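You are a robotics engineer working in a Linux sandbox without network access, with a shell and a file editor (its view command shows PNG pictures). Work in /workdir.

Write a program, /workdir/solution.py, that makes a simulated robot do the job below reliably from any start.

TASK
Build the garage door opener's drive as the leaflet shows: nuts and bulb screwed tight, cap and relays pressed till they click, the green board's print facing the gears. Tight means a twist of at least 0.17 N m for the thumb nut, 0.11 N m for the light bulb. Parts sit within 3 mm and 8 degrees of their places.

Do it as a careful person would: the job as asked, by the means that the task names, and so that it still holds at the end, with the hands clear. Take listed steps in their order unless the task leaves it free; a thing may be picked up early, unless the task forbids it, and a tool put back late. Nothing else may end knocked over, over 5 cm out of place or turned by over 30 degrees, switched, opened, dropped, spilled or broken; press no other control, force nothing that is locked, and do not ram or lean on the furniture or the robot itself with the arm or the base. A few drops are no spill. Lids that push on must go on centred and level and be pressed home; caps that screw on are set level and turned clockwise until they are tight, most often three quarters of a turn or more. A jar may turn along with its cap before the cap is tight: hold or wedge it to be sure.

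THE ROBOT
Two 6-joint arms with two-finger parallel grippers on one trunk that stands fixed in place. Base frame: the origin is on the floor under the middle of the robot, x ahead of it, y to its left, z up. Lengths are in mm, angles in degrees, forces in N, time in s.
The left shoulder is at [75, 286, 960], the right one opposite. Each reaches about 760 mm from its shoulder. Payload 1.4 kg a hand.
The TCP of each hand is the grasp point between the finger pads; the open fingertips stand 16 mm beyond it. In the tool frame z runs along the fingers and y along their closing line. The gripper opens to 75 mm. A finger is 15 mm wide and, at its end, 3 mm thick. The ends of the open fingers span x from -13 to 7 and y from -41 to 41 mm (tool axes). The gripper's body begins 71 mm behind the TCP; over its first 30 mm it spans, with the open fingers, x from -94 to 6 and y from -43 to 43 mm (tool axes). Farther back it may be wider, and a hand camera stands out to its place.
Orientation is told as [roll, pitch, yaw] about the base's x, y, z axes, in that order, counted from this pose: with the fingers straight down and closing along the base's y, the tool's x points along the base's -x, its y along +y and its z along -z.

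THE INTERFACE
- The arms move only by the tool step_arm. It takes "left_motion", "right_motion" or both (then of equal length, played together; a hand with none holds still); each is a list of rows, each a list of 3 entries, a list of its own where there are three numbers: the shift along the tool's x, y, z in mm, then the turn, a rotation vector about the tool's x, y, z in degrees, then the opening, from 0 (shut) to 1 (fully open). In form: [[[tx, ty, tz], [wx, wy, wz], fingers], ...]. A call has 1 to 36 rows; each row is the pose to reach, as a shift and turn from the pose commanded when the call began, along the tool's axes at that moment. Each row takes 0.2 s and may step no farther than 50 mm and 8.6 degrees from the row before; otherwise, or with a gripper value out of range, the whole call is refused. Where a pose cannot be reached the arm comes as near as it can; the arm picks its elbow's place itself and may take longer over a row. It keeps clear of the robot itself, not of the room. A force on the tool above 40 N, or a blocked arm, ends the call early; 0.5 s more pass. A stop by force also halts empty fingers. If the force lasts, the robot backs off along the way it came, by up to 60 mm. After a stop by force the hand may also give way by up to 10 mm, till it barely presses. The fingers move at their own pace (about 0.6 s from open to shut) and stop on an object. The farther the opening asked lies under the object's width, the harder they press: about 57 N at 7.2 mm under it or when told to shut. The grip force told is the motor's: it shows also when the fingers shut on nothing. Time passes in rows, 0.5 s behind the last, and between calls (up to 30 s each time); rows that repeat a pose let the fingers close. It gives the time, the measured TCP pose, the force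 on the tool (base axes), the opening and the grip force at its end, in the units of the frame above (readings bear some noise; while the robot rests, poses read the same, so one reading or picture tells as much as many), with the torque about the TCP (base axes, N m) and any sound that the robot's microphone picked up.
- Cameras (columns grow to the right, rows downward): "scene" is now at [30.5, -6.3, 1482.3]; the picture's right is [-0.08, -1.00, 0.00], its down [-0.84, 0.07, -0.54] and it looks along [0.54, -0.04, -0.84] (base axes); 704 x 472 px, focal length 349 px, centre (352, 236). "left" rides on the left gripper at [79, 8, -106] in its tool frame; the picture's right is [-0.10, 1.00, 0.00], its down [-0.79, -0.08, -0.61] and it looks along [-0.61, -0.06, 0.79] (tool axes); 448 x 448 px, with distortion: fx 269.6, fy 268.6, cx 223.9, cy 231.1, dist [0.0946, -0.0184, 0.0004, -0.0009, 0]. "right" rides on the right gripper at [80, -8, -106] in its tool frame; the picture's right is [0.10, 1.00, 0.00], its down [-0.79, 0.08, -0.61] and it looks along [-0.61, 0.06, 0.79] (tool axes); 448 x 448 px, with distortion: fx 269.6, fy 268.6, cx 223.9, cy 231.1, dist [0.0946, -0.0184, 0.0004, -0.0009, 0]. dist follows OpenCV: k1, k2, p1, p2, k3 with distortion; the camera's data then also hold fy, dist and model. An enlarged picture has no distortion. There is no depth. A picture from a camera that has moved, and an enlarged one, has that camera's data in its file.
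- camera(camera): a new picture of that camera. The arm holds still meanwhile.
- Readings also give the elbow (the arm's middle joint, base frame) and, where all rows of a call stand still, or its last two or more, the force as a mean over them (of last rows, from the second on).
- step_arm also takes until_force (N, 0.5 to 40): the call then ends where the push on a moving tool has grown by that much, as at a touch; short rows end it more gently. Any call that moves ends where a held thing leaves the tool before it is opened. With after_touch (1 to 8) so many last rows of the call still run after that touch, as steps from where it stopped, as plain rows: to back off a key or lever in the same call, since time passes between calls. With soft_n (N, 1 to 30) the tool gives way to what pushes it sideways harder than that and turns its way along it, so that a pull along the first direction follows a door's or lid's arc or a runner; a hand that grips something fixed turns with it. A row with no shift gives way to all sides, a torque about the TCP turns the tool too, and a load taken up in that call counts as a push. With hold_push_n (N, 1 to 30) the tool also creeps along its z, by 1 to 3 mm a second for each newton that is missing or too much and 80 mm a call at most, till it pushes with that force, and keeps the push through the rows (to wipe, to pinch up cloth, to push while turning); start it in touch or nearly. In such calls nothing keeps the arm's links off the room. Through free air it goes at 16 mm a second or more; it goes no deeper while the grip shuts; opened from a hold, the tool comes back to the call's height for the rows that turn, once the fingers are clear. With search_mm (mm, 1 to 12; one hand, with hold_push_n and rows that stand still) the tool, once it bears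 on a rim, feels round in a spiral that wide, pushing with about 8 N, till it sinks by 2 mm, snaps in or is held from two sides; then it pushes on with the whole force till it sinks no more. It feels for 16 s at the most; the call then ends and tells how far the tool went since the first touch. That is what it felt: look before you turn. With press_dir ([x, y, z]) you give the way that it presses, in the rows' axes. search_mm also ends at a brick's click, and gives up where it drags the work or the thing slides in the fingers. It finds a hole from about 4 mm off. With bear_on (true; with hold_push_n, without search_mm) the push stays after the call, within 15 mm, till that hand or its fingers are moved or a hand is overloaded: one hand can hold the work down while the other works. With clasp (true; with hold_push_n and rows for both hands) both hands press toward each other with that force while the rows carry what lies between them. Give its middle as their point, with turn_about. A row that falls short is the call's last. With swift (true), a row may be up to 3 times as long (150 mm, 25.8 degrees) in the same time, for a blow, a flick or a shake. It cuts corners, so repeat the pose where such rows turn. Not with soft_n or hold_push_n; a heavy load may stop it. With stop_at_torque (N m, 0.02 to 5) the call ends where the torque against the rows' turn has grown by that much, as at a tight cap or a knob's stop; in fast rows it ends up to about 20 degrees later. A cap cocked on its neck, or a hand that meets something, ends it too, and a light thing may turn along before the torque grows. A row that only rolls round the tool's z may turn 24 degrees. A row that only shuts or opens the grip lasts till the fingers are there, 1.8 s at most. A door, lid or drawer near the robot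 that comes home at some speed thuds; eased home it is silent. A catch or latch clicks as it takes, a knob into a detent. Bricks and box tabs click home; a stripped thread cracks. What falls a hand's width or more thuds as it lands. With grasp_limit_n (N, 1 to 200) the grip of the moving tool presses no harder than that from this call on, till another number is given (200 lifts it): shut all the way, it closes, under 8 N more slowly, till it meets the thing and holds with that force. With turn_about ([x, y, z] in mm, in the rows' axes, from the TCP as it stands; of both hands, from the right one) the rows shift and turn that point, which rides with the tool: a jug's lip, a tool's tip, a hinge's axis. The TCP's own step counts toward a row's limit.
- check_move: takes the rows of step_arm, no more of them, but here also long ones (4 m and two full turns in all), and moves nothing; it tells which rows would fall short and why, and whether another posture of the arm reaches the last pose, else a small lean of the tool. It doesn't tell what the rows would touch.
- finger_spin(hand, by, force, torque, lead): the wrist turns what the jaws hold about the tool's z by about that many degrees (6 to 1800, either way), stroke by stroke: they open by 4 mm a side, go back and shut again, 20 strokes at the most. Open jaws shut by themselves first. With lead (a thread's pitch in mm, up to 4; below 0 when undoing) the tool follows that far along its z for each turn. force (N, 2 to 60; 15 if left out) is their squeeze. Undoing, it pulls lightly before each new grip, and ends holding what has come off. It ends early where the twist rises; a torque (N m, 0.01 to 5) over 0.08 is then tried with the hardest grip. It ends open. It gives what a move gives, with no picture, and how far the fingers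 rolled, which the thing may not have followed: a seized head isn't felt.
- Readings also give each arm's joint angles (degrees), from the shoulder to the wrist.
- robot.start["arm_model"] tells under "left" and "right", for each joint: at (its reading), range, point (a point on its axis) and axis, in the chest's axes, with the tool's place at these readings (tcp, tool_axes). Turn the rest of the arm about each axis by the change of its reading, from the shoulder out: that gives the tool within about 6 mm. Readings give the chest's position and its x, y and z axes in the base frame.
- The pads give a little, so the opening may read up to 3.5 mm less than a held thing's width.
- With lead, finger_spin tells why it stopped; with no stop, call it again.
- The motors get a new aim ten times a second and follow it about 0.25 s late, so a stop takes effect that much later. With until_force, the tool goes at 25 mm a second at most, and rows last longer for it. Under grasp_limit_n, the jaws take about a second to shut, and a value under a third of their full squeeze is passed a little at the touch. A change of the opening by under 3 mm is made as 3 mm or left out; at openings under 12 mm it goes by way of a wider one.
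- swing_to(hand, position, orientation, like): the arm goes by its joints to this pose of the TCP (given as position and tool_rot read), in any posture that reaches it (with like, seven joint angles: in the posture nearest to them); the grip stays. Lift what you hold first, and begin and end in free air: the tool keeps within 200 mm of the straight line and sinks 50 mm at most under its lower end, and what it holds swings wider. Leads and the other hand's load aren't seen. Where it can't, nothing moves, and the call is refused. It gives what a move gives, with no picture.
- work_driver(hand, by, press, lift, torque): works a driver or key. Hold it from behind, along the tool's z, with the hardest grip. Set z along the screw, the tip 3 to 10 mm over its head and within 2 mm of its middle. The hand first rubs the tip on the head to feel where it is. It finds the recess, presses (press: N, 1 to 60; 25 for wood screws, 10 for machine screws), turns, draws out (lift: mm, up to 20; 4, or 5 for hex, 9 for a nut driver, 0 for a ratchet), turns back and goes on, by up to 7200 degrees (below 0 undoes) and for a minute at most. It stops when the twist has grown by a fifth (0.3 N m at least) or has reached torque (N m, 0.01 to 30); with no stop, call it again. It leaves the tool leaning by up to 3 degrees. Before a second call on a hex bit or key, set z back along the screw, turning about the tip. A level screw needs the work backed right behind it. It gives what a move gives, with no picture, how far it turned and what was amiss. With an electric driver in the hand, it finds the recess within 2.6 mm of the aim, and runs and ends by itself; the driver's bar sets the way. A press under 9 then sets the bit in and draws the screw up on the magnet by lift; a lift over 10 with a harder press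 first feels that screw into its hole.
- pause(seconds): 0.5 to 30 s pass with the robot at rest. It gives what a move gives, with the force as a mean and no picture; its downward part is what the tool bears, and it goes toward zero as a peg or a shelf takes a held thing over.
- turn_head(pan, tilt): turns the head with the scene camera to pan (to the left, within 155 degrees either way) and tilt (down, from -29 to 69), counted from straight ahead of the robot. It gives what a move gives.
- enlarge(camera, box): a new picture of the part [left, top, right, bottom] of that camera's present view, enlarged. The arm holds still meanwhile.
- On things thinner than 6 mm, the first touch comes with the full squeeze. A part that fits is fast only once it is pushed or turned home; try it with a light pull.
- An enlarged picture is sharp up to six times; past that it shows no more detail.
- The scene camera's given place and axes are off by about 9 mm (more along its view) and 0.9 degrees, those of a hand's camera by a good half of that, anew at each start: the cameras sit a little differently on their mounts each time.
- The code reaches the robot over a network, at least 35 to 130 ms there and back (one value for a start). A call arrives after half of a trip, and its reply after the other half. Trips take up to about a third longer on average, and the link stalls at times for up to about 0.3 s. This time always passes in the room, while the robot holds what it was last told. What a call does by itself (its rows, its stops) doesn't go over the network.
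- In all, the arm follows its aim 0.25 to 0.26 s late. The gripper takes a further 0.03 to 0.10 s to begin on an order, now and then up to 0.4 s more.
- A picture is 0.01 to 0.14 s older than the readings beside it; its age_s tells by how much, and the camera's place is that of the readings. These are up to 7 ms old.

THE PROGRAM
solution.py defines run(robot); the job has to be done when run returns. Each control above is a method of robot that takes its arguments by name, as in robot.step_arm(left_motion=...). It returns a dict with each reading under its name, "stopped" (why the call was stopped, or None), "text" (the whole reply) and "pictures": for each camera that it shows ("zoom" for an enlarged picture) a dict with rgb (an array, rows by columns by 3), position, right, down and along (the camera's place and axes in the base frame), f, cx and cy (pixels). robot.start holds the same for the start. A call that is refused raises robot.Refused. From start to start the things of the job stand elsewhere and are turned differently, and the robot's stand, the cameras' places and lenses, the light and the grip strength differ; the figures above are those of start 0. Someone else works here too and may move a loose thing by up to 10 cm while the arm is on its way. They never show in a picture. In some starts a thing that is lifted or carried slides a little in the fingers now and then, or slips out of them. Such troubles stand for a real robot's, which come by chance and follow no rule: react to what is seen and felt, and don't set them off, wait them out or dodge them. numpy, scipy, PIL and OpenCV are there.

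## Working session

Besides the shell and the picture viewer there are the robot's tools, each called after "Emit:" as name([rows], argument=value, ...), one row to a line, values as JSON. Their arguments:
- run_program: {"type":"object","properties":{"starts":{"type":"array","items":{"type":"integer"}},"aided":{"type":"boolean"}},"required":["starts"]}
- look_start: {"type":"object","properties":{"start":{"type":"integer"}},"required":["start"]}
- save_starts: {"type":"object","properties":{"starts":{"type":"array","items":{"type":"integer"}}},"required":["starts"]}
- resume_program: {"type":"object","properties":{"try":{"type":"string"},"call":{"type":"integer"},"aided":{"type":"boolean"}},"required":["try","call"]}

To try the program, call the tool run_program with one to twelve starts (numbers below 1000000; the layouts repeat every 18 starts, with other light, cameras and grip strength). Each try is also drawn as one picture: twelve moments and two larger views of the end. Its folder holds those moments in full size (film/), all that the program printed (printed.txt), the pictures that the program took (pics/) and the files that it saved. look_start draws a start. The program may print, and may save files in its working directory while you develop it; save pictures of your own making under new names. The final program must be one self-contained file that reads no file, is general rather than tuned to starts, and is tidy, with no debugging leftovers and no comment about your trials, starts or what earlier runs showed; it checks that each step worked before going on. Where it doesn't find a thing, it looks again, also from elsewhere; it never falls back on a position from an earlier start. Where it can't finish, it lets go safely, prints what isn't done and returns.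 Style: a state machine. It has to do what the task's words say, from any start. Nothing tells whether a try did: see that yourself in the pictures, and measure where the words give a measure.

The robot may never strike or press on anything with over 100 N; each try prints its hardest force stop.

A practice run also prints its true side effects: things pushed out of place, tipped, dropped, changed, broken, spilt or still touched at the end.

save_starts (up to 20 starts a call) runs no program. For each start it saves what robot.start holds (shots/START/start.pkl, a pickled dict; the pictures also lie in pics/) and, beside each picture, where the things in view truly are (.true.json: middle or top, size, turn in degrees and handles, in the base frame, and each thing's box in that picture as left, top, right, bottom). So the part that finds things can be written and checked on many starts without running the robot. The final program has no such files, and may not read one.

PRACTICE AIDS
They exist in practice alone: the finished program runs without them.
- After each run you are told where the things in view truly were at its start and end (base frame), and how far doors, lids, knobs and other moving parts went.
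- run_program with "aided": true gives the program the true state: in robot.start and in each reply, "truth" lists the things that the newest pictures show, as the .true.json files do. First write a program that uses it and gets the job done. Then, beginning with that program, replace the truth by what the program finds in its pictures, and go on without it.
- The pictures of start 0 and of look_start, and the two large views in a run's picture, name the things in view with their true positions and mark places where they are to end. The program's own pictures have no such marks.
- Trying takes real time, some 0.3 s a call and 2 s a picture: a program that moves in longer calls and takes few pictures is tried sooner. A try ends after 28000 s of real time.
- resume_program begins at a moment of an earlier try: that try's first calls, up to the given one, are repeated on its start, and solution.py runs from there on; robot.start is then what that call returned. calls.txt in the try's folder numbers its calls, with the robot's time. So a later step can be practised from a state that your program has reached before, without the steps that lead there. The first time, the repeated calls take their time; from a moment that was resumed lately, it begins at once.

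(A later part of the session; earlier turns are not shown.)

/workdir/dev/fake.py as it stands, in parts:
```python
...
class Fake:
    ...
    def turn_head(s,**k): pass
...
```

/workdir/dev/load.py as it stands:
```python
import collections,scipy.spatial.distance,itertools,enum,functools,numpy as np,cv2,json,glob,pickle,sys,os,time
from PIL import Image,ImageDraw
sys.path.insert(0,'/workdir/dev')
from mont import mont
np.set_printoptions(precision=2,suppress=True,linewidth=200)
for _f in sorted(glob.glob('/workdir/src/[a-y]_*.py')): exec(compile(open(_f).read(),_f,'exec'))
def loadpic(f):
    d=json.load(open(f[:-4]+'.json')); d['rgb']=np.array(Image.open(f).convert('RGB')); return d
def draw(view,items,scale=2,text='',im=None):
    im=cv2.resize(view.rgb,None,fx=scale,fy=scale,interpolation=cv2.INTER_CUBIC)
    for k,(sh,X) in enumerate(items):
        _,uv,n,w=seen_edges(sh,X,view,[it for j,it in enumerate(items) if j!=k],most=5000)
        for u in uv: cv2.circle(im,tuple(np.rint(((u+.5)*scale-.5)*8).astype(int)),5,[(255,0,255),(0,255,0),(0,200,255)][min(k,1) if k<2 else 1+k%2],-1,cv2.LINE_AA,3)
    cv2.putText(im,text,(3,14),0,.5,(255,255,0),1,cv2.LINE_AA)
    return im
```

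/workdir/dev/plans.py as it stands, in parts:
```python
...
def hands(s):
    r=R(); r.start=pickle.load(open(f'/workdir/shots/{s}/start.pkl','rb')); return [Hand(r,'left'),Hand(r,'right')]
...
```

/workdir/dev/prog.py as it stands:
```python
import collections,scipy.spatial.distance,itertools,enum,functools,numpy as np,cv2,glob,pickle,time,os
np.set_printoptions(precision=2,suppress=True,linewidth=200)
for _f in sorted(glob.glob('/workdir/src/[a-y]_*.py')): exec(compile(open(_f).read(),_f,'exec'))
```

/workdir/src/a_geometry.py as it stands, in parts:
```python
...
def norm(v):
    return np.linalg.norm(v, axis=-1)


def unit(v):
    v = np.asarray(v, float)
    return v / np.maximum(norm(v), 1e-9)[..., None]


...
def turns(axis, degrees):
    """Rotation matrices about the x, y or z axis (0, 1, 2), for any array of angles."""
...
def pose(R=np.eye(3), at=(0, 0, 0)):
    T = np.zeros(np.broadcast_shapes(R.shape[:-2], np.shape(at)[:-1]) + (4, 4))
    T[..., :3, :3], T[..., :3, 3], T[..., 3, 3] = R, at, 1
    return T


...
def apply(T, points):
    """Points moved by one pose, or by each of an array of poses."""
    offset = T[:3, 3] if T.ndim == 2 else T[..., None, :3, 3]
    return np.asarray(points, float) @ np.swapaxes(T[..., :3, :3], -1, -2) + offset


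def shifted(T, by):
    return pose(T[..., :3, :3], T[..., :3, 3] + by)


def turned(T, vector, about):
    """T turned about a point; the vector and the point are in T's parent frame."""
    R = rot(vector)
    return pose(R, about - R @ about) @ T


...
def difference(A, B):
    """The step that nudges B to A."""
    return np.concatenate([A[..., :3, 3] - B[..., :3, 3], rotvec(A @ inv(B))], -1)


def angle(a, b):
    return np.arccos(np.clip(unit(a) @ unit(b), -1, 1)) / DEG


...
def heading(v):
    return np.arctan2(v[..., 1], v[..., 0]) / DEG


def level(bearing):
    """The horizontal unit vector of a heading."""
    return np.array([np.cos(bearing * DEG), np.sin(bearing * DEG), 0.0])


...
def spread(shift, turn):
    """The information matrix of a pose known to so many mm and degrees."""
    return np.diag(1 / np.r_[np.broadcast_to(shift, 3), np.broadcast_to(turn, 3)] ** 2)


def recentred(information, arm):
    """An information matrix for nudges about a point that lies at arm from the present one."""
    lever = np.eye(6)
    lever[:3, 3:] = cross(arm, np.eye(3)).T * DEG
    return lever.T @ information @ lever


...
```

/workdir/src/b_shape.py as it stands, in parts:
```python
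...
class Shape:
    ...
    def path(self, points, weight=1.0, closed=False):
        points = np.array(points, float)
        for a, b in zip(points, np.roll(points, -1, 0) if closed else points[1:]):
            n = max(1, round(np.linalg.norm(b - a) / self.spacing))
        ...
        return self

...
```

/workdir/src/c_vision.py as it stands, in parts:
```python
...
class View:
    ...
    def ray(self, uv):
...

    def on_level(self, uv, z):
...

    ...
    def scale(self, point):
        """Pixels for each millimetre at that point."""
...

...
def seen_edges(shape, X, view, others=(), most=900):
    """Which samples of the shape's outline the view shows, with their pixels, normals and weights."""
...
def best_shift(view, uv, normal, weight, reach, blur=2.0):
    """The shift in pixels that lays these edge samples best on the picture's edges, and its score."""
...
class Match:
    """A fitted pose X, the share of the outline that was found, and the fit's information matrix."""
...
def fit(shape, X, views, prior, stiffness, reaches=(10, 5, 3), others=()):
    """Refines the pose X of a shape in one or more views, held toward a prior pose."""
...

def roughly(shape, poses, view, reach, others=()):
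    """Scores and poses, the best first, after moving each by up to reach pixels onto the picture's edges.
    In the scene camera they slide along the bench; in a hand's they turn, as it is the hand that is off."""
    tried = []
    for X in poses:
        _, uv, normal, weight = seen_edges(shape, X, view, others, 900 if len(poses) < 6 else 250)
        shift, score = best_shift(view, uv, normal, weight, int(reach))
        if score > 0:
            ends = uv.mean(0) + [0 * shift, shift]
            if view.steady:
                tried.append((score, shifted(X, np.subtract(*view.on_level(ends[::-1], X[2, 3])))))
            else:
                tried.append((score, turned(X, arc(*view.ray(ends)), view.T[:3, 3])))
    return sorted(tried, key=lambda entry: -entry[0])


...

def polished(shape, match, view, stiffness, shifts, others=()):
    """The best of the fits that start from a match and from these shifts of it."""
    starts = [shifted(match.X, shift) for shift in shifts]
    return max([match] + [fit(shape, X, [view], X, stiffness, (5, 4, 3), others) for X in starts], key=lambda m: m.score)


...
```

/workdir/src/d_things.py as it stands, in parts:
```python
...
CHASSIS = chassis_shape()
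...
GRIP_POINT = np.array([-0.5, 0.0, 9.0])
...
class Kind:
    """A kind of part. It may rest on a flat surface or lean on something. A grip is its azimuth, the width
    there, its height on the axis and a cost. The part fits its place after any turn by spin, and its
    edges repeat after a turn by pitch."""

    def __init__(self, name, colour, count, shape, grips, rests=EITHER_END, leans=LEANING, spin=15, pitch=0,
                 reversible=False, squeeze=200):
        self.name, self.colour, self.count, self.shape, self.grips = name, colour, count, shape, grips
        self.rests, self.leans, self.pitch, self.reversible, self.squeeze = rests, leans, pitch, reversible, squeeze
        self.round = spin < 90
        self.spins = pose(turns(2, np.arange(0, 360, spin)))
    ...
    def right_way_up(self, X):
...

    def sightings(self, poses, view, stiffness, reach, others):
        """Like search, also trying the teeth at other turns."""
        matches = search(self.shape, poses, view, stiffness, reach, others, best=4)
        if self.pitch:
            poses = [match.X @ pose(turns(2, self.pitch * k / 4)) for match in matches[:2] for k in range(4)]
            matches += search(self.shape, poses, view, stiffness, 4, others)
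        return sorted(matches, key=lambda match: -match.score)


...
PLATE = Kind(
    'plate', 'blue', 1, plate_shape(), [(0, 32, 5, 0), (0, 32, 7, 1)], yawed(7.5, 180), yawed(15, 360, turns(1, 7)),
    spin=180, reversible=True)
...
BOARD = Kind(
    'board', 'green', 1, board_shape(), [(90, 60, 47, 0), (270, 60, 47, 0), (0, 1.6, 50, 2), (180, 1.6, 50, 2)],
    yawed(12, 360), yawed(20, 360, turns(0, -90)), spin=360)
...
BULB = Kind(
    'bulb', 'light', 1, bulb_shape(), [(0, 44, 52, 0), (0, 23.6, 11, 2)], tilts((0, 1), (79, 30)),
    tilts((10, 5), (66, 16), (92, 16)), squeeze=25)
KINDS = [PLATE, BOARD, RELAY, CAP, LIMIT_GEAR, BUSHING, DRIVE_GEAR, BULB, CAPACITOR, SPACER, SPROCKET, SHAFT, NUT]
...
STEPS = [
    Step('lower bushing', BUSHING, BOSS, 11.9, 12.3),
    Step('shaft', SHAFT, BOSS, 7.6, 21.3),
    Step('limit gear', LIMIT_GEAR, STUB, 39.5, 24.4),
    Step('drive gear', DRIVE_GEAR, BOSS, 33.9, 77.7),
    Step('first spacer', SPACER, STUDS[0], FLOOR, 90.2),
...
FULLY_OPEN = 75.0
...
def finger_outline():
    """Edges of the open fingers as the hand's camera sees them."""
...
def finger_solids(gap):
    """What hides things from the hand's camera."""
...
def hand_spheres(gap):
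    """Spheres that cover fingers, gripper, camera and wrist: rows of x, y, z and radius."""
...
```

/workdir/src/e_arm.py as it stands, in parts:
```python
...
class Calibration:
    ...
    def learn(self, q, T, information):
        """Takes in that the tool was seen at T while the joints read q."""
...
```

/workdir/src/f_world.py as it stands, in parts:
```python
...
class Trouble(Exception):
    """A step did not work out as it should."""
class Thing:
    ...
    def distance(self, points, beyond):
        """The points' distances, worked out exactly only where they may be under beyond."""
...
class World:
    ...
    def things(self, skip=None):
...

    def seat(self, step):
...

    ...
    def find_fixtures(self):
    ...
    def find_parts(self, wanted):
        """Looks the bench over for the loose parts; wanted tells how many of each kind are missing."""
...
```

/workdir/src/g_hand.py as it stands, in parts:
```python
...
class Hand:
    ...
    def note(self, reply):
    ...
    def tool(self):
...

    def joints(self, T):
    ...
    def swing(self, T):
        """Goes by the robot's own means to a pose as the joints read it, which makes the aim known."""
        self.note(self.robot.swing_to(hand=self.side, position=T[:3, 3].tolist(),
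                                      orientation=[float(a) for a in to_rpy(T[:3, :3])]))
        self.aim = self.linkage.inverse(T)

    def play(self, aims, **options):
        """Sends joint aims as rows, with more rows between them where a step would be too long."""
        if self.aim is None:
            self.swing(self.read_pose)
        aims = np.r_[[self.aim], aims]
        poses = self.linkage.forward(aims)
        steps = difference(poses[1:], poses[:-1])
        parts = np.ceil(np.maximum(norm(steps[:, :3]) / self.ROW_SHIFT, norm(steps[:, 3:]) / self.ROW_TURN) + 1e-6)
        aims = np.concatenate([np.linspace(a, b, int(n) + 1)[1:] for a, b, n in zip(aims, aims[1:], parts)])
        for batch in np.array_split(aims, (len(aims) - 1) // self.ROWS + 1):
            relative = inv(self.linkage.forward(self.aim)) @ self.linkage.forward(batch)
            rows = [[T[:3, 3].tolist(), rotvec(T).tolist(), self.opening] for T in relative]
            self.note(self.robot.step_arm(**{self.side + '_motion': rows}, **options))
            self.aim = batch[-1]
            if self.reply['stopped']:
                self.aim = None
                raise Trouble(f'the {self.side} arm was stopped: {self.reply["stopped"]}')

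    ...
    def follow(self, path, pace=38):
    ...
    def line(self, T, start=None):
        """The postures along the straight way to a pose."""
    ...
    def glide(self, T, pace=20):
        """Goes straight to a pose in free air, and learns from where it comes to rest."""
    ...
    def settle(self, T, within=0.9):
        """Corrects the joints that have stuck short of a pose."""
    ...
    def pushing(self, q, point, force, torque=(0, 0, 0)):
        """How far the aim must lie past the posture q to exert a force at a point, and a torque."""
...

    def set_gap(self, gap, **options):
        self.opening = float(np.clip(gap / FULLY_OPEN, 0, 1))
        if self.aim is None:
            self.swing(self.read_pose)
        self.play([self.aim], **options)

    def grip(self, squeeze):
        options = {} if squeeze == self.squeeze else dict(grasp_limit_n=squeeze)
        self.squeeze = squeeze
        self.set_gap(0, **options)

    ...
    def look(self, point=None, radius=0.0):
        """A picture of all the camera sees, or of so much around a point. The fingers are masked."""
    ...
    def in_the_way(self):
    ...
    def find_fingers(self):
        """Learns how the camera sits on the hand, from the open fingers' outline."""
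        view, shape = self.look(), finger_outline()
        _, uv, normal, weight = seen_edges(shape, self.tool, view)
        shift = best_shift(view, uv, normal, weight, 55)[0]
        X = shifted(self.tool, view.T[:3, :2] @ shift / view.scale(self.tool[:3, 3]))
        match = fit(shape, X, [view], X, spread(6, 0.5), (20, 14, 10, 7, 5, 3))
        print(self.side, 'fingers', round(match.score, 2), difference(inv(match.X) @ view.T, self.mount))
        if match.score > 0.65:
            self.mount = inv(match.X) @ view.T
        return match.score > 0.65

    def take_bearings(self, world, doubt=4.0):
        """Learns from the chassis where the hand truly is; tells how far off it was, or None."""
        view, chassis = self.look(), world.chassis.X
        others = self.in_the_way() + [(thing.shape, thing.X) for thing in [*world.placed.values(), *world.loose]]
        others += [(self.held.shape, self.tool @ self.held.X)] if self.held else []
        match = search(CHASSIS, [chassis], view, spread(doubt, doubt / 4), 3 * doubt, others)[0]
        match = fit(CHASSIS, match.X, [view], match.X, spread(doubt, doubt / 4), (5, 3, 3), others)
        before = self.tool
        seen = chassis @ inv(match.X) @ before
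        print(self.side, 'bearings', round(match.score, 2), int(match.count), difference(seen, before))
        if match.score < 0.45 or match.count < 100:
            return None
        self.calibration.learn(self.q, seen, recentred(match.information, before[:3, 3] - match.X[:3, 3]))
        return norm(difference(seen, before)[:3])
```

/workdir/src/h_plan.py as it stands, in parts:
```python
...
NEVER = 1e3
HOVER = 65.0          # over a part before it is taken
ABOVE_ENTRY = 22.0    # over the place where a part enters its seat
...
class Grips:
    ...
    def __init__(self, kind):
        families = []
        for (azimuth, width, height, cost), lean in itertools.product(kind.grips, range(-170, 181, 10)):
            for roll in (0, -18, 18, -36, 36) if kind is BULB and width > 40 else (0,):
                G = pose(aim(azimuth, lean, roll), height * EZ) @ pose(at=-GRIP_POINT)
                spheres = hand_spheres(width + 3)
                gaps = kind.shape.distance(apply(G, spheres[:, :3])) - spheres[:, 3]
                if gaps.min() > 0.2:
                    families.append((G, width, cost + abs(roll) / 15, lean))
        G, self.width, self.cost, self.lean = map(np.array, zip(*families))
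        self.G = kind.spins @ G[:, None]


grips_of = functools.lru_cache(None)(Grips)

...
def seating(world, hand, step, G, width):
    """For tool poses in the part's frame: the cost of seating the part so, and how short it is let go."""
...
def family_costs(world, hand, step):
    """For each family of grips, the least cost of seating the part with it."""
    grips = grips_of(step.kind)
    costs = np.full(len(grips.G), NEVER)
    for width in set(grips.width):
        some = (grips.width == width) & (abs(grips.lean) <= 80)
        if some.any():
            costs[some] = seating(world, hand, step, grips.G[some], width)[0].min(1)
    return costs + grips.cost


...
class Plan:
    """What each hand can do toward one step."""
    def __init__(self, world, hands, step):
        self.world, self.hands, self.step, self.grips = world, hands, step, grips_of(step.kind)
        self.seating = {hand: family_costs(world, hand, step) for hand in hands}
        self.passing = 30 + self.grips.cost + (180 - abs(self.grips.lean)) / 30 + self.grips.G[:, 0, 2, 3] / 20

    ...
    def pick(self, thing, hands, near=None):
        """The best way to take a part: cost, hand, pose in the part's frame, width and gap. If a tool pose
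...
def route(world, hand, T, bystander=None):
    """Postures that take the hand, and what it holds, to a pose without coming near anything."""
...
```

```bash
cd /workdir; python - <<'E'
s=open('src/c_vision.py').read()
a=s.index("def roughly("); b=s.index("def polished")
s=s[:a]+'''def roughly(shape, poses, view, reach, others=(), turning=False):
    """Scores and poses, the best first, after moving each by up to reach pixels onto the picture's edges.
    They slide along the bench in the scene camera, and else shift or turn across the line of sight."""
    tried = []
    for X in poses:
        _, uv, normal, weight = seen_edges(shape, X, view, others, 900 if len(poses) < 6 else 250)
        shift, score = best_shift(view, uv, normal, weight, int(reach))
        if score > 0:
            ends = uv.mean(0) + [0 * shift, shift]
            if view.steady:
                X = shifted(X, np.subtract(*view.on_level(ends[::-1], X[2, 3])))
            elif turning:
                X = turned(X, arc(*view.ray(ends)), view.T[:3, 3])
            else:
                X = shifted(X, view.T[:3, :2] @ shift / view.scale(X[:3, 3]))
            tried.append((score, X))
    return sorted(tried, key=lambda entry: -entry[0])


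def search(shape, poses, view, stiffness, reach, others=(), best=3, turning=False, reaches=(10, 7, 5, 3)):
    """Fits, the best first, of a shape that lies in about one of these poses."""
    matches = [fit(shape, X, [view], X, stiffness, reaches, others)
               for _, X in roughly(shape, poses, view, reach, others, turning)[:best]]
    return sorted(matches, key=lambda match: -match.score) or [Match(poses[0])]


'''+s[b:]
open('src/c_vision.py','w').write(s)

s=open('src/g_hand.py').read()
s=s.replace("""        view, shape = self.look(), finger_outline()
        _, uv, normal, weight = seen_edges(shape, self.tool, view)
        shift = best_shift(view, uv, normal, weight, 55)[0]
        X = shifted(self.tool, view.T[:3, :2] @ shift / view.scale(self.tool[:3, 3]))
        match = fit(shape, X, [view], X, spread(6, 0.5), (20, 14, 10, 7, 5, 3))
""","""        view = self.look()
        match = search(finger_outline(), [self.tool], view, spread(6, 0.5), 55, reaches=(20, 14, 10, 7, 5, 3))[0]
""").replace("3 * doubt, others)[0]","3 * doubt, others, turning=True)[0]")
a=s.index("    def set_gap"); b=s.index("    def grip(")
s=s[:a]+'''    def set_gap(self, gap, **options):
        self.opening = float(np.clip(gap / FULLY_OPEN, 0, 1))
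        self.note(self.robot.step_arm(**{self.side + '_motion': [[[0, 0, 0], [0, 0, 0], self.opening]]}, **options))

'''+s[b:]
s=s.replace("""    def take_bearings""",'''    def sight(self, kind, X, others, shift=3.0, turn=4.0, alternatives=(), view=None):
        """Fits a part that is about at X, or else in one of the alternative poses."""
        middle = apply(X, kind.middle)
        view = view or self.look(middle, np.hypot(kind.width, kind.height) / 2 + 1.5 * shift)
        view.T = self.tool @ self.mount
        others, reach = others + self.in_the_way(), 2.5 * shift * view.scale(middle)
        stiffness = recentred(spread(shift, turn), X[:3, 3] - middle)
        match = kind.sightings([X], view, stiffness, reach, others)[0]
        for poses, tilt, bonus in alternatives:
            rival = kind.sightings(poses, view, spread(shift, (tilt, tilt, 10)), reach, others)[0]
            match = rival if rival.score + bonus > match.score else match
        debug_sight(self, kind, view, match, X)
        return match

    def take_bearings''')
s=s.replace("        print(self.side, 'bearings', round(match.score, 2), int(match.count), difference(seen, before))\n","        debug_bearings(self, view, match, difference(seen, before))\n")
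open('src/g_hand.py','w').write(s)

s=open('src/d_things.py').read()
s=s.replace("""        matches = search(self.shape, poses, view, stiffness, reach, others, best=4)
""","""        reaches = (10, 7, 5, 3) if view.steady else (16, 11, 7, 5, 3)
        matches = search(self.shape, poses, view, stiffness, reach, others, best=4, reaches=reaches)
""").replace("matches += search(self.shape, poses, view, stiffness, 4, others)","matches += search(self.shape, poses, view, stiffness, 4, others, reaches=reaches[-4:])")
s=s.replace("[(0, 32, 5, 0), (0, 32, 7, 1)]","[(0, 32, 5, 0), (0, 32, 7, 1), (0, 32, (-42, 0, 5), 8), (0, 32, (42, 0, 5), 8)]")
s=s.replace("[(90, 60, 47, 0), (270, 60, 47, 0), (0, 1.6, 50, 2), (180, 1.6, 50, 2)],","\n    [(azimuth, 60, height, cost) for azimuth in (90, 270) for height, cost in ((47, 0), (36, 1), (15, 3))]\n    + [(azimuth, 1.6, (x, 0, 50), 2 + abs(x) / 10) for azimuth in (0, 180) for x in (-18, 0, 18)],")
s=s.replace("    there, its height on the axis and a cost.","    there, its point or height on the axis, and a cost.")
open('src/d_things.py','w').write(s)

s=open('src/h_plan.py').read()
a=s.index("        families = []"); b=s.index("grips_of =")
s=s[:a]+'''        families, skews = [], [(0, 0), (0, -16), (0, 16)] + ([] if kind.round else [(-16, 0), (16, 0)])
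        for azimuth, width, at, cost in kind.grips:
            globe = kind is BULB and width > 40
            for (twist, tilt), lean in itertools.product([(0, t) for t in range(-45, 46, 15)] if globe else skews, range(-170, 181, 10)):
                R = turns(2, azimuth + twist) @ turns(0, tilt) @ aim(0, lean)
                G = pose(R, at * EZ if np.isscalar(at) else at) @ pose(at=-GRIP_POINT)
                askew = bool(twist or tilt) and not globe
                spheres = hand_spheres(width + 3 + 6 * askew)
                if (kind.shape.distance(apply(G, spheres[:, :3])) - spheres[:, 3]).min() > 0.2:
                    families.append((G, width + 4 * askew, cost + 10 * askew + abs(tilt) / 15, lean, not (twist or tilt)))
        G, self.width, self.cost, self.lean, self.square = map(np.array, zip(*families))
        self.G = kind.spins @ G[:, None]


'''+s[b:]
s=s.replace("some = (grips.width == width) & (abs(grips.lean) <= 80)","some = (grips.width == width) & (abs(grips.lean) <= 80) & grips.square")
s=s.replace("self.grips.G[:, 0, 2, 3] / 20","apply(self.grips.G[:, 0], GRIP_POINT[None])[:, 0, 2] / 20")
open('src/h_plan.py','w').write(s)
E
cat > src/j_job.py <<'E'
# ---------------------------------------------------------------------------------------------
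# The job, as a state machine
# ---------------------------------------------------------------------------------------------
State = enum.Enum('State', 'SURVEY CALIBRATE NEXT LOCATE APPROACH GRASP INSPECT HANDOVER CARRY INSERT PRESS '
                           'RELEASE SCREW VERIFY RECOVER FINISH DONE')


class Job:
    TROUBLES_PER_STEP = 8

    def __init__(self, robot):
        self.world = World(robot)
        self.hands = [Hand(robot, 'left'), Hand(robot, 'right')]
        self.todo = list(STEPS)
        self.step = self.plan = self.hand = self.part = self.pick = None
        self.spin, self.short, self.width = np.eye(4), 0.0, 0.0
        self.troubles = 0

    def run(self, state=State.SURVEY):
        while state is not State.DONE:
            try:
                debug_state(self, state)
                state = getattr(self, state.name.lower())()
            except (Trouble, self.world.robot.Refused) as trouble:
                print(f'{self.step.name if self.step else "setting up"}: {trouble}')
                self.troubles += 1
                if state is State.FINISH:
                    break
                state = State.RECOVER if self.step and self.troubles <= self.TROUBLES_PER_STEP else State.FINISH
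        print('not done: ' + ', '.join(step.name for step in self.todo) if self.todo else 'the drive is built')

    @property
    def kind(self):
        return self.step.kind

    def travel(self, hand, T):
        other = self.hands[self.hands[0] is hand]
        hand.follow(route(self.world, hand, T, other))

    def park(self, *hands):
        for hand in hands:
            if norm(hand.tool[:3, 3] - hand.home[:3, 3]) > 60:
                self.travel(hand, hand.home)

    def missing(self):
        """How many parts of each kind are neither built in nor known to lie somewhere."""
        wanted = collections.Counter(step.kind for step in self.todo)
        wanted.subtract(thing.kind for thing in self.world.loose)
        return wanted

    # Getting to know the bench and the hands

    def survey(self):
        for hand in self.hands:
            hand.swing(hand.home)
        for pan, tilt in World.HEAD_POSES:
            self.world.turn_head(pan, tilt)
            if self.world.find_fixtures():
                self.world.find_parts(self.missing())
                return State.CALIBRATE
        raise Trouble('the chassis and its trays are not to be seen')

    def calibrate(self):
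        over = self.world.chassis.X[:3, 3] + 190 * EZ
        for hand in self.hands:
            hand.set_gap(FULLY_OPEN)
            bearing, doubt, fingers = heading(over - hand.linkage.base), 20.0, hand.find_fingers()
            for turn, lean, back in ((0, 20, 130), (35, 25, 90), (-35, 25, 90), (0, 45, 20)):
                self.travel(hand, pose(aim(bearing + turn, lean), over - back * level(bearing + turn / 2)))
                fingers = fingers or hand.find_fingers()
                if fingers and hand.take_bearings(self.world, doubt) is not None:
                    doubt = 8.0
            self.park(hand)
            if not hand.calibration.sightings:
                raise Trouble(f'the {hand.side} camera finds neither its fingers nor the chassis')
        return State.NEXT

    def next(self):
        if not self.todo:
            return State.FINISH
        self.step, self.troubles = self.todo[0], 0
        self.plan = Plan(self.world, self.hands, self.step)
        return State.LOCATE

    # Taking a part

    def locate(self):
        world = self.world
        for _ in range(2):
            options = [(self.plan.pick(thing, self.hands), thing) for thing in world.loose if thing.kind is self.kind]
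            if options:
                break
            self.park(*self.hands)
            world.find_parts(self.missing())
        else:
            raise Trouble('the part is not to be seen')
        self.pick, self.part = min(options, key=lambda option: option[0].cost)
        if self.pick.cost >= NEVER:
            raise Trouble('no hand can take the part')
        self.hand = self.pick.hand
        self.park(self.plan.other(self.hand))
        return State.APPROACH

    def approach(self):
        hand, part, kind = self.hand, self.part, self.kind
        hand.set_gap(max(self.pick.gap, 55))
        self.travel(hand, shifted(part.X @ self.pick.G, HOVER * EZ))
        middle = apply(part.X, kind.middle)
        others = [(thing.shape, thing.X) for thing in self.world.things(part) if thing not in self.world.trays]
        ways = [([kind.at(R, middle) for R in kind.rests], 0.7, -0.02), ([kind.at(R, middle) for R in kind.leans], 8, -0.07)]
        match = hand.sight(kind, part.X, others, 6, 6, ways)
        if match.score < 0.45:
            raise Trouble('the part is no longer where it was')
        seen = kind.right_way_up(match.X)
        if norm(apply(seen, kind.middle) - middle) < 9:
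            before = hand.tool
            hand.calibration.learn(hand.q, shifted(before, middle - apply(seen, kind.middle)),
                                   recentred(spread(2.5, 2), before[:3, 3] - middle))
            seen = hand.tool @ inv(before) @ seen
        part.X = seen
        self.pick = self.plan.pick(part, [hand], near=hand.tool)
        if self.pick.cost >= NEVER:
            raise Trouble('this hand cannot take the part')
        if norm(difference(part.X @ self.pick.G, hand.tool)[3:]) > 20:
            self.travel(hand, shifted(part.X @ self.pick.G, HOVER * EZ))
        hand.glide(shifted(part.X @ self.pick.G, 30 * EZ))
        match = hand.sight(kind, part.X, others)
        if match.score < 0.45:
            raise Trouble('the part is no longer where it was')
        part.X = match.X
        return State.GRASP

    def close_on(self, hand, X, G, width):
        """Shuts the fingers on a part, and checks by their gap that they have it."""
        hand.glide(X @ G, 10)
        hand.settle(X @ G, 1.5)
        hand.grip(self.kind.squeeze)
        debug('closed', hand.gap, width, difference(hand.tool, X @ G))
        if not -8 < hand.gap - width < 4 or hand.gap < 0.3:
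            raise Trouble('the fingers did not close on the part')
        hand.held, self.width = Thing(self.kind.shape, inv(hand.tool) @ X, self.kind), width
        hand.held.X[1, 3] = inv(G)[1, 3]

    def grasp(self):
        hand = self.hand
        hand.set_gap(self.pick.gap)
        self.close_on(hand, self.part.X, self.pick.G, self.pick.width)
        self.world.loose.remove(self.part)
        hand.glide(shifted(hand.tool, HOVER * EZ), 14)
        return State.INSPECT

    def check_hold(self, hand, shift=2.0, turn=3.0):
        """Looks how the part sits in the fingers; tells by how far its ends have moved in them."""
        if abs(hand.gap - self.width) > 9:
            raise Trouble('the part has left the fingers')
        kind, X = self.kind, hand.tool @ hand.held.X
        point, axis = apply(hand.tool, GRIP_POINT), hand.tool[:3, 1]
        match = hand.sight(kind, X, [], shift, turn)
        if match.score < 0.55:
            match = hand.sight(kind, X, [], 5, 8, [([turned(X, axis * a, point) for a in range(-45, 46, 15)], 8, 0)])
        if match.score < 0.4:
            raise Trouble('the part is not to be seen in the fingers')
        hand.held.X = inv(hand.tool) @ match.X
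        ends = [0 * EZ, kind.height * EZ]
        return norm(apply(match.X, ends) - apply(X, ends)).max()

    def inspect(self):
        hand = self.hand
        self.check_hold(hand, 3.0, 6.0)
        costs, shorts = seating(self.world, hand, self.step, self.kind.spins @ inv(hand.held.X), self.width)
        best = np.argmin(costs)
        debug('seat cost', costs[best], shorts[best], 'held', hand.held.X[:3, 3], hand.held.X[:3, 2])
        if costs[best] >= NEVER:
            return State.HANDOVER
        self.spin, self.short = self.kind.spins[best], shorts[best]
        return State.CARRY

    def handover(self):
        giver, taker = self.hand, self.plan.other(self.hand)
        handover = self.plan.handover(giver, inv(giver.held.X), self.width)
        if handover.cost >= NEVER:
            raise Trouble('the part can be neither seated nor handed over')
        self.park(taker)
        self.travel(giver, handover.giving)
        self.check_hold(giver)
        taker.set_gap(max(handover.width + 14, 55))
        X = giver.tool @ giver.held.X
        self.travel(taker, X @ handover.G @ pose(at=-HOVER * EZ))
        for back, shift in ((HOVER, 6.0), (28, 3.0)):
            if back < HOVER:
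                taker.glide(X @ handover.G @ pose(at=-back * EZ))
            offset = X @ inv(giver.tool @ giver.held.X)
            match = taker.sight(self.kind, X, [(finger_solids(giver.gap), offset @ giver.tool)], shift, 1.5)
            if match.score < 0.4:
                raise Trouble('the other hand does not see the part')
            X = match.X
        taker.set_gap(max(handover.width + 9, 16))
        self.close_on(taker, X, handover.G, handover.width)
        giver.held, self.hand = None, taker
        giver.set_gap(max(giver.gap + 10, 16))
        giver.glide(giver.tool @ pose(at=-50 * EZ))
        self.park(giver)
        return State.INSPECT

    # Seating it

    def over_seat(self, height):
        """The tool's pose that has the held part so high over its seat."""
        return shifted(self.world.seat(self.step) @ self.spin, height * EZ) @ inv(self.hand.held.X)

    def off_seat(self):
        """Where the held part's foot is, counted from its seat."""
        return (self.hand.tool @ self.hand.held.X)[:3, 3] - self.world.seat(self.step)[:3, 3]

    def bearings(self, hand, doubt=4.0):
        if hand.take_bearings(self.world, doubt) is None and hand.take_bearings(self.world, 15.0) is None:
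            raise Trouble('the chassis is not to be seen')

    def carry(self):
        self.travel(self.hand, self.over_seat(self.step.entry + ABOVE_ENTRY))
        self.bearings(self.hand, 6.0)
        return State.INSPECT if self.check_hold(self.hand) > 4 else State.INSERT

    def bear_down(self, height, force):
        """Pushes the held part toward a height over its seat."""
        hand = self.hand
        q = hand.joints(self.over_seat(height))
        aim = q + hand.sag + hand.pushing(q, self.world.seat(self.step)[:3, 3] + height * EZ, force)
        hand.play([*np.linspace(hand.aim, aim, 5)[1:], aim])

    def insert(self):
        hand, entry = self.hand, self.step.entry
        for attempt in range(6):
            hand.glide(self.over_seat(entry + 4), 10)
            self.bearings(hand)
            for _ in range(3):
                if norm(self.off_seat()[:2]) < 0.8:
                    break
                hand.settle(self.over_seat(entry + 4), 0)
            debug('aligned', self.off_seat() - entry * EZ)
            hand.follow(hand.line(self.over_seat(max(entry - 8, self.short))), 5)
            debug('lowered', self.off_seat() - entry * EZ)
            for push in (0, 1.5, 3, 4.5):
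                off = self.off_seat()
                if off[2] < entry - 3.5:
                    break
                self.bear_down(off[2], -5 * EZ - push * unit(off * (1, 1, 0)))
                debug('pushed', push, self.off_seat() - entry * EZ)
            if self.off_seat()[2] < entry - 3.5:
                break
            hand.glide(shifted(hand.tool, 10 * EZ), 6)
            if self.check_hold(hand) > 4:
                hand.glide(shifted(hand.tool, 15 * EZ))
                return State.INSPECT
        else:
            raise Trouble('the part does not go in')
        if self.off_seat()[2] > self.short + 1:
            hand.follow(hand.line(self.over_seat(self.short - 1)), 12)
        debug('down', self.off_seat())
        for force in (3, 6):
            if self.off_seat()[2] > self.short + 2 and not self.step.click:
                self.bear_down(self.off_seat()[2], -force * EZ)
                debug('down', force, self.off_seat())
        return State.PRESS if self.step.click else State.RELEASE

    def press(self):
        hand = self.hand
        for force in (10, 16, 22, 28, 33):
            hand.sounds = ''
            self.bear_down(max(self.off_seat()[2], 0), -force * EZ)
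            debug('press', force, self.off_seat(), hand.sounds, hand.reply[hand.side + '_contact_force'])
            if 'click' in hand.sounds:
                break
        return State.RELEASE

    def let_go(self, hand, rise):
        """Takes off any push, opens the fingers and lifts them clear."""
        if hand.aim is not None:
            hand.play(np.linspace(hand.aim, hand.q + hand.sag, 3)[1:])
        hand.set_gap(max(self.width + 7, 15))
        hand.held = None
        hand.glide(shifted(hand.tool, rise * EZ), 14)

    def release(self):
        X = self.hand.tool @ self.hand.held.X
        self.let_go(self.hand, max(30, self.step.entry + ABOVE_ENTRY - self.off_seat()[2] - self.kind.height / 2))
        self.part = Thing(self.kind.shape, self.world.seat(self.step) @ self.spin, self.kind)
        if self.step.twist:
            self.part.X[2, 3] = X[2, 3]
        return State.VERIFY

    def verify(self):
        hand, world = self.hand, self.world
        hand.set_gap(max(self.width + 7, 55))
        self.bearings(hand)
        others = [(thing.shape, thing.X) for thing in (world.chassis, *world.placed.values())]
        match = hand.sight(self.kind, self.part.X, others, 4, 3)
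        debug('verify', match.score, apply(inv(world.chassis.X), match.X[:3, 3]) - self.step.seat[:3, 3], angle(match.X[:3, 2], EZ))
        self.part.X = match.X
        if self.step.twist:
            return State.SCREW
        return self.built_in()

    def built_in(self):
        self.part.X = self.world.seat(self.step) @ self.spin
        self.world.placed[self.step] = self.part
        self.todo.remove(self.step)
        return State.NEXT

    def screw(self):
        return self.built_in()

    # Trouble and the end

    def recover(self):
        return State.FINISH

    def finish(self):
        self.park(*self.hands)
        return State.DONE


def run(robot):
    Job(robot).run()
E
cat > dev/dbg.py <<'E'
# debugging hooks (development only)
_log=open('log.txt','a',buffering=1); _n=[0]; _print=print; _job=[None]
def fmt(x):
    if isinstance(x,np.ndarray): return '['+' '.join(f'{a:.1f}' if abs(x).max()>1.001 else f'{a:.2f}' for a in x.ravel())+']'
    return f'{x:.2f}' if isinstance(x,(float,np.floating)) else str(x)
def debug(*a): _log.write('   '+' '.join(map(fmt,a))+'\n')
def print(*a): debug('!!',*a); _print(*map(fmt,a))
def debug_state(job,state):
    _job[0]=job; _log.write(f"{state.name} {job.step.name if job.step else ''} t={max(h.reply['clock'] for h in job.hands):.0f} call={getattr(job.world.robot,'n',0)} cpu={time.process_time():.0f}\n")
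    if state.name in('NEXT','INSPECT','CARRY','SCREW'): save_state(job,state)
def overlay(view,shape,X,others=()):
    im=view.rgb.copy(); _,uv,n,w=seen_edges(shape,X,view,others,most=3000)
    for u in uv: cv2.circle(im,tuple(np.rint(u*8).astype(int)),5,(255,0,255),-1,cv2.LINE_AA,3)
    return im
def snap(tag,view,im,data):
    _n[0]+=1; os.makedirs('dbg',exist_ok=True); cv2.putText(im,f'{_n[0]} {tag}',(3,14),0,.5,(0,255,255),1,cv2.LINE_AA)
    cv2.imwrite(f'dbg/{_n[0]:03d}.jpg',im[...,::-1]); pickle.dump(dict(tag=tag,pic=getattr(_job[0].world.robot,'npic',0),T=view.T,**data),open(f'dbg/{_n[0]:03d}.pkl','wb')); return _n[0]
def debug_sight(hand,kind,view,match,X):
    n=snap(f'{kind.name} {match.score:.2f}',view,overlay(view,kind.shape,match.X,hand.in_the_way()),dict(kind=kind.name,X=match.X,X0=X,tool=hand.tool,gap=hand.gap,score=match.score,held=hand.held is not None))
    debug(f'#{n} sight',hand.side[0],match.score,int(match.count),apply(match.X,kind.middle)-apply(X,kind.middle),'turn',round(float(angle(match.X[:3,2],X[:3,2])),1))
def debug_bearings(hand,view,match,d):
    n=snap(f'chassis {match.score:.2f}',view,overlay(view,CHASSIS,match.X,hand.in_the_way()),dict(X=match.X,q=hand.q,tool=hand.tool,gap=hand.gap))
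    debug(f'#{n} bearings',hand.side[0],match.score,int(match.count),d)
class Counted:
    def __init__(s,robot,n=0): s.r=robot; s.n=n; s.npic=0; s.start=robot.start; s.Refused=robot.Refused
    def __getattr__(s,k):
        f=getattr(s.r,k)
        def g(**a):
            s.n+=1; r=f(**a)
            if k in('enlarge','camera'): s.npic=s.n
            extra=[l for l in r['text'].splitlines() if not l.startswith(('clock','left','right','chest','head pan'))] if k in('step_arm','swing_to','finger_spin') else []
            if extra: debug('TEXT',' / '.join(extra)[:300])
            return r
        return g
class _P(pickle.Pickler):
    def persistent_id(s,o):
        if isinstance(o,Counted): return 'robot'
        if isinstance(o,Kind): return ('k',KINDS.index(o))
        if isinstance(o,Step): return ('s',STEPS.index(o))
        if isinstance(o,Plan): return 'plan'
        if isinstance(o,Shape):
            for i,k in enumerate(KINDS):
                if k.shape is o: return ('h',i)
            if o is CHASSIS: return 'chassis'
def save_state(job,state):
    os.makedirs('st',exist_ok=True)
    cam=job.world.camera; cam.fields={}; cam.soft=None
    with open(f'st/{job.world.robot.n}.pkl','wb') as f: _P(f).dump((job.__dict__,state.name))
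def load_state(robot,path):
    class U(pickle.Unpickler):
        def persistent_load(s,p):
            if p=='robot': return robot
            if p=='plan': return None
            if p=='chassis': return CHASSIS
            return {'k':lambda i:KINDS[i],'s':lambda i:STEPS[i],'h':lambda i:KINDS[i].shape}[p[0]](p[1])
    d,state=U(open(path,'rb')).load(); job=Job.__new__(Job); job.__dict__.update(d); robot.n=int(os.path.basename(path)[:-4])
    if job.step: job.plan=Plan(job.world,job.hands,job.step)
    return job,State[state]
E
cat >> dev/prog.py <<'E'
exec(compile(open('/workdir/dev/dbg.py').read(),'/workdir/dev/dbg.py','exec'))
E
cat >> dev/load.py <<'E'
def debug(*a): pass
debug_sight=debug_bearings=debug_state=debug
E
cat > solution.py <<'E'
import sys
sys.path.insert(0,'/workdir/dev')
from prog import *
def run(robot):
    job=Job(Counted(robot)); job.todo=list(STEPS)
    nxt=job.next
    job.next=lambda: State.FINISH if len(job.todo)<=len(STEPS)-4 else nxt()
    import prog; prog.save_state=lambda *a:None
    job.run()
E
```

```text
(no output)
```

Emit:
run_program(starts=[3,8])

```text
start 3: the program ran to its end; ended at 259 s after 215 calls; force stops 0; side effects: none; picture: runs/010_start3/film.png
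truly, at the start (base frame, mm): opener chassis middle [540.0, -20.0, 788.0], turned -90.0 degrees; flanged bushing middle [434.0, 173.0, 760.0], turned 24.0 degrees; flanged bushing middle [522.0, 401.0, 748.0], turned 74.0 degrees; drive shaft middle [610.0, 328.0, 804.0], turned -86.0 degrees; drive gear middle [536.0, 184.0, 766.0], turned -86.0 degrees; limit gear middle [427.0, 234.0, 763.0], turned -132.0 degrees; long spacer middle [615.0, 256.0, 787.0], turned -86.0 degrees; long spacer middle [620.0, 184.0, 787.0], turned -86.0 degrees; bearing plate middle [528.0, 290.0, 763.0], turned -86.0 degrees; chain sprocket middle [398.0, -407.0, 755.0], turned -135.0 degrees; start capacitor middle [589.0, -212.0, 786.0], turned 153.0 degrees; logic board middle [610.0, -305.0, 780.0], turned -90.0 degrees; thumb nut middle [446.0, -233.0, 759.0], turned -90.0 degrees; thumb nut middle [475.0, -311.0, 759.0], turned 146.0 degrees; shaft cap middle [491.0, -358.0, 759.0], turned -170.0 degrees; motor relay middle [395.0, -275.0, 756.0], turned 165.0 degrees
truly, at the end (base frame, mm): opener chassis middle [540.0, -20.0, 788.0], turned -90.0 degrees; flanged bushing middle [434.0, 173.0, 760.0], turned 24.0 degrees; flanged bushing middle [534.0, 26.0, 761.0], turned 60.0 degrees; drive shaft middle [554.0, 39.0, 755.0], turned -172.0 degrees; drive gear middle [533.0, 27.0, 784.0], turned -4.0 degrees; limit gear middle [488.0, 25.0, 791.0], turned 57.0 degrees; long spacer middle [615.0, 256.0, 787.0], turned -86.0 degrees; long spacer middle [620.0, 184.0, 787.0], turned -86.0 degrees; bearing plate middle [528.0, 290.0, 763.0], turned -86.0 degrees; chain sprocket middle [398.0, -407.0, 755.0], turned -135.0 degrees; start capacitor middle [589.0, -212.0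, 786.0], turned 153.0 degrees; logic board middle [610.0, -305.0, 780.0], turned -90.0 degrees; thumb nut middle [446.0, -233.0, 759.0], turned -90.0 degrees; thumb nut middle [475.0, -311.0, 759.0], turned 146.0 degrees; shaft cap middle [491.0, -358.0, 759.0], turned -170.0 degrees; motor relay middle [395.0, -275.0, 756.0], turned 165.0 degrees
    capacitor [0.40 0.33 0.82 0.39 0.80 0.42 0.39 0.39]
left fingers 0.83 [7.3 -0.4 3.2 0.2 0.5 0.0]
right fingers 0.91 [3.0 -3.9 -3.8 0.2 -0.1 -0.3]
not done: first spacer, second spacer, plate, upper bushing, first thumb nut, second thumb nut, sprocket, cap, board, capacitor, first relay, second relay, bulb

start 8: the program ran to its end; ended at 224 s after 158 calls; force stops 0; side effects: none; picture: runs/010_start8/film.png
truly, at the start (base frame, mm): opener chassis middle [499.0, -76.0, 788.0], turned -94.0 degrees; flanged bushing middle [392.0, 211.0, 751.0], turned -137.0 degrees; flanged bushing middle [464.0, 175.0, 760.0], turned 137.0 degrees; drive shaft middle [614.0, 287.0, 804.0], turned -90.0 degrees; drive gear middle [530.0, 149.0, 766.0], turned -90.0 degrees; limit gear middle [468.0, 344.0, 756.0], turned -30.0 degrees; long spacer middle [614.0, 215.0, 787.0], turned -90.0 degrees; long spacer middle [614.0, 143.0, 787.0], turned -90.0 degrees; bearing plate middle [530.0, 255.0, 763.0], turned -90.0 degrees; chain sprocket middle [450.0, -464.0, 760.0], turned -11.0 degrees; start capacitor middle [712.0, -278.0, 757.0], turned -87.0 degrees; logic board middle [610.0, -355.0, 780.0], turned -90.0 degrees; thumb nut middle [490.0, -290.0, 759.0], turned -97.0 degrees; thumb nut middle [573.0, -303.0, 759.0], turned -19.0 degrees; shaft cap middle [440.0, -400.0, 759.0], turned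 -95.0 degrees; motor relay middle [578.0, -247.0, 762.0], turned 103.0 degrees
truly, at the end (base frame, mm): opener chassis middle [499.0, -76.0, 788.0], turned -94.0 degrees; flanged bushing middle [392.0, 211.0, 751.0], turned -137.0 degrees; flanged bushing middle [498.0, -31.0, 761.0], turned 56.0 degrees; drive shaft middle [498.0, -32.0, 801.0], turned -124.0 degrees; drive gear middle [498.0, -31.0, 794.0], turned -31.0 degrees; limit gear middle [450.0, -28.0, 791.0], turned 164.0 degrees; long spacer middle [614.0, 215.0, 787.0], turned -90.0 degrees; long spacer middle [614.0, 143.0, 787.0], turned -90.0 degrees; bearing plate middle [530.0, 255.0, 763.0], turned -90.0 degrees; chain sprocket middle [450.0, -464.0, 760.0], turned -11.0 degrees; start capacitor middle [712.0, -278.0, 757.0], turned -87.0 degrees; logic board middle [610.0, -355.0, 780.0], turned -90.0 degrees; thumb nut middle [490.0, -290.0, 759.0], turned -97.0 degrees; thumb nut middle [573.0, -303.0, 759.0], turned -19.0 degrees; shaft cap middle [440.0, -400.0, 759.0], turned -95.0 degrees; motor relay middle [578.0, -247.0, 762.0], turned 103.0 degrees
left fingers 0.86 [-3.7 0.8 7.2 -0.1 0.4 0.1]
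right fingers 0.89 [5.3 -2.2 -2.3 0.7 -0.2 -0.3]
not done: first spacer, second spacer, plate, upper bushing, first thumb nut, second thumb nut, sprocket, cap, board, capacitor, first relay, second relay, bulb
```

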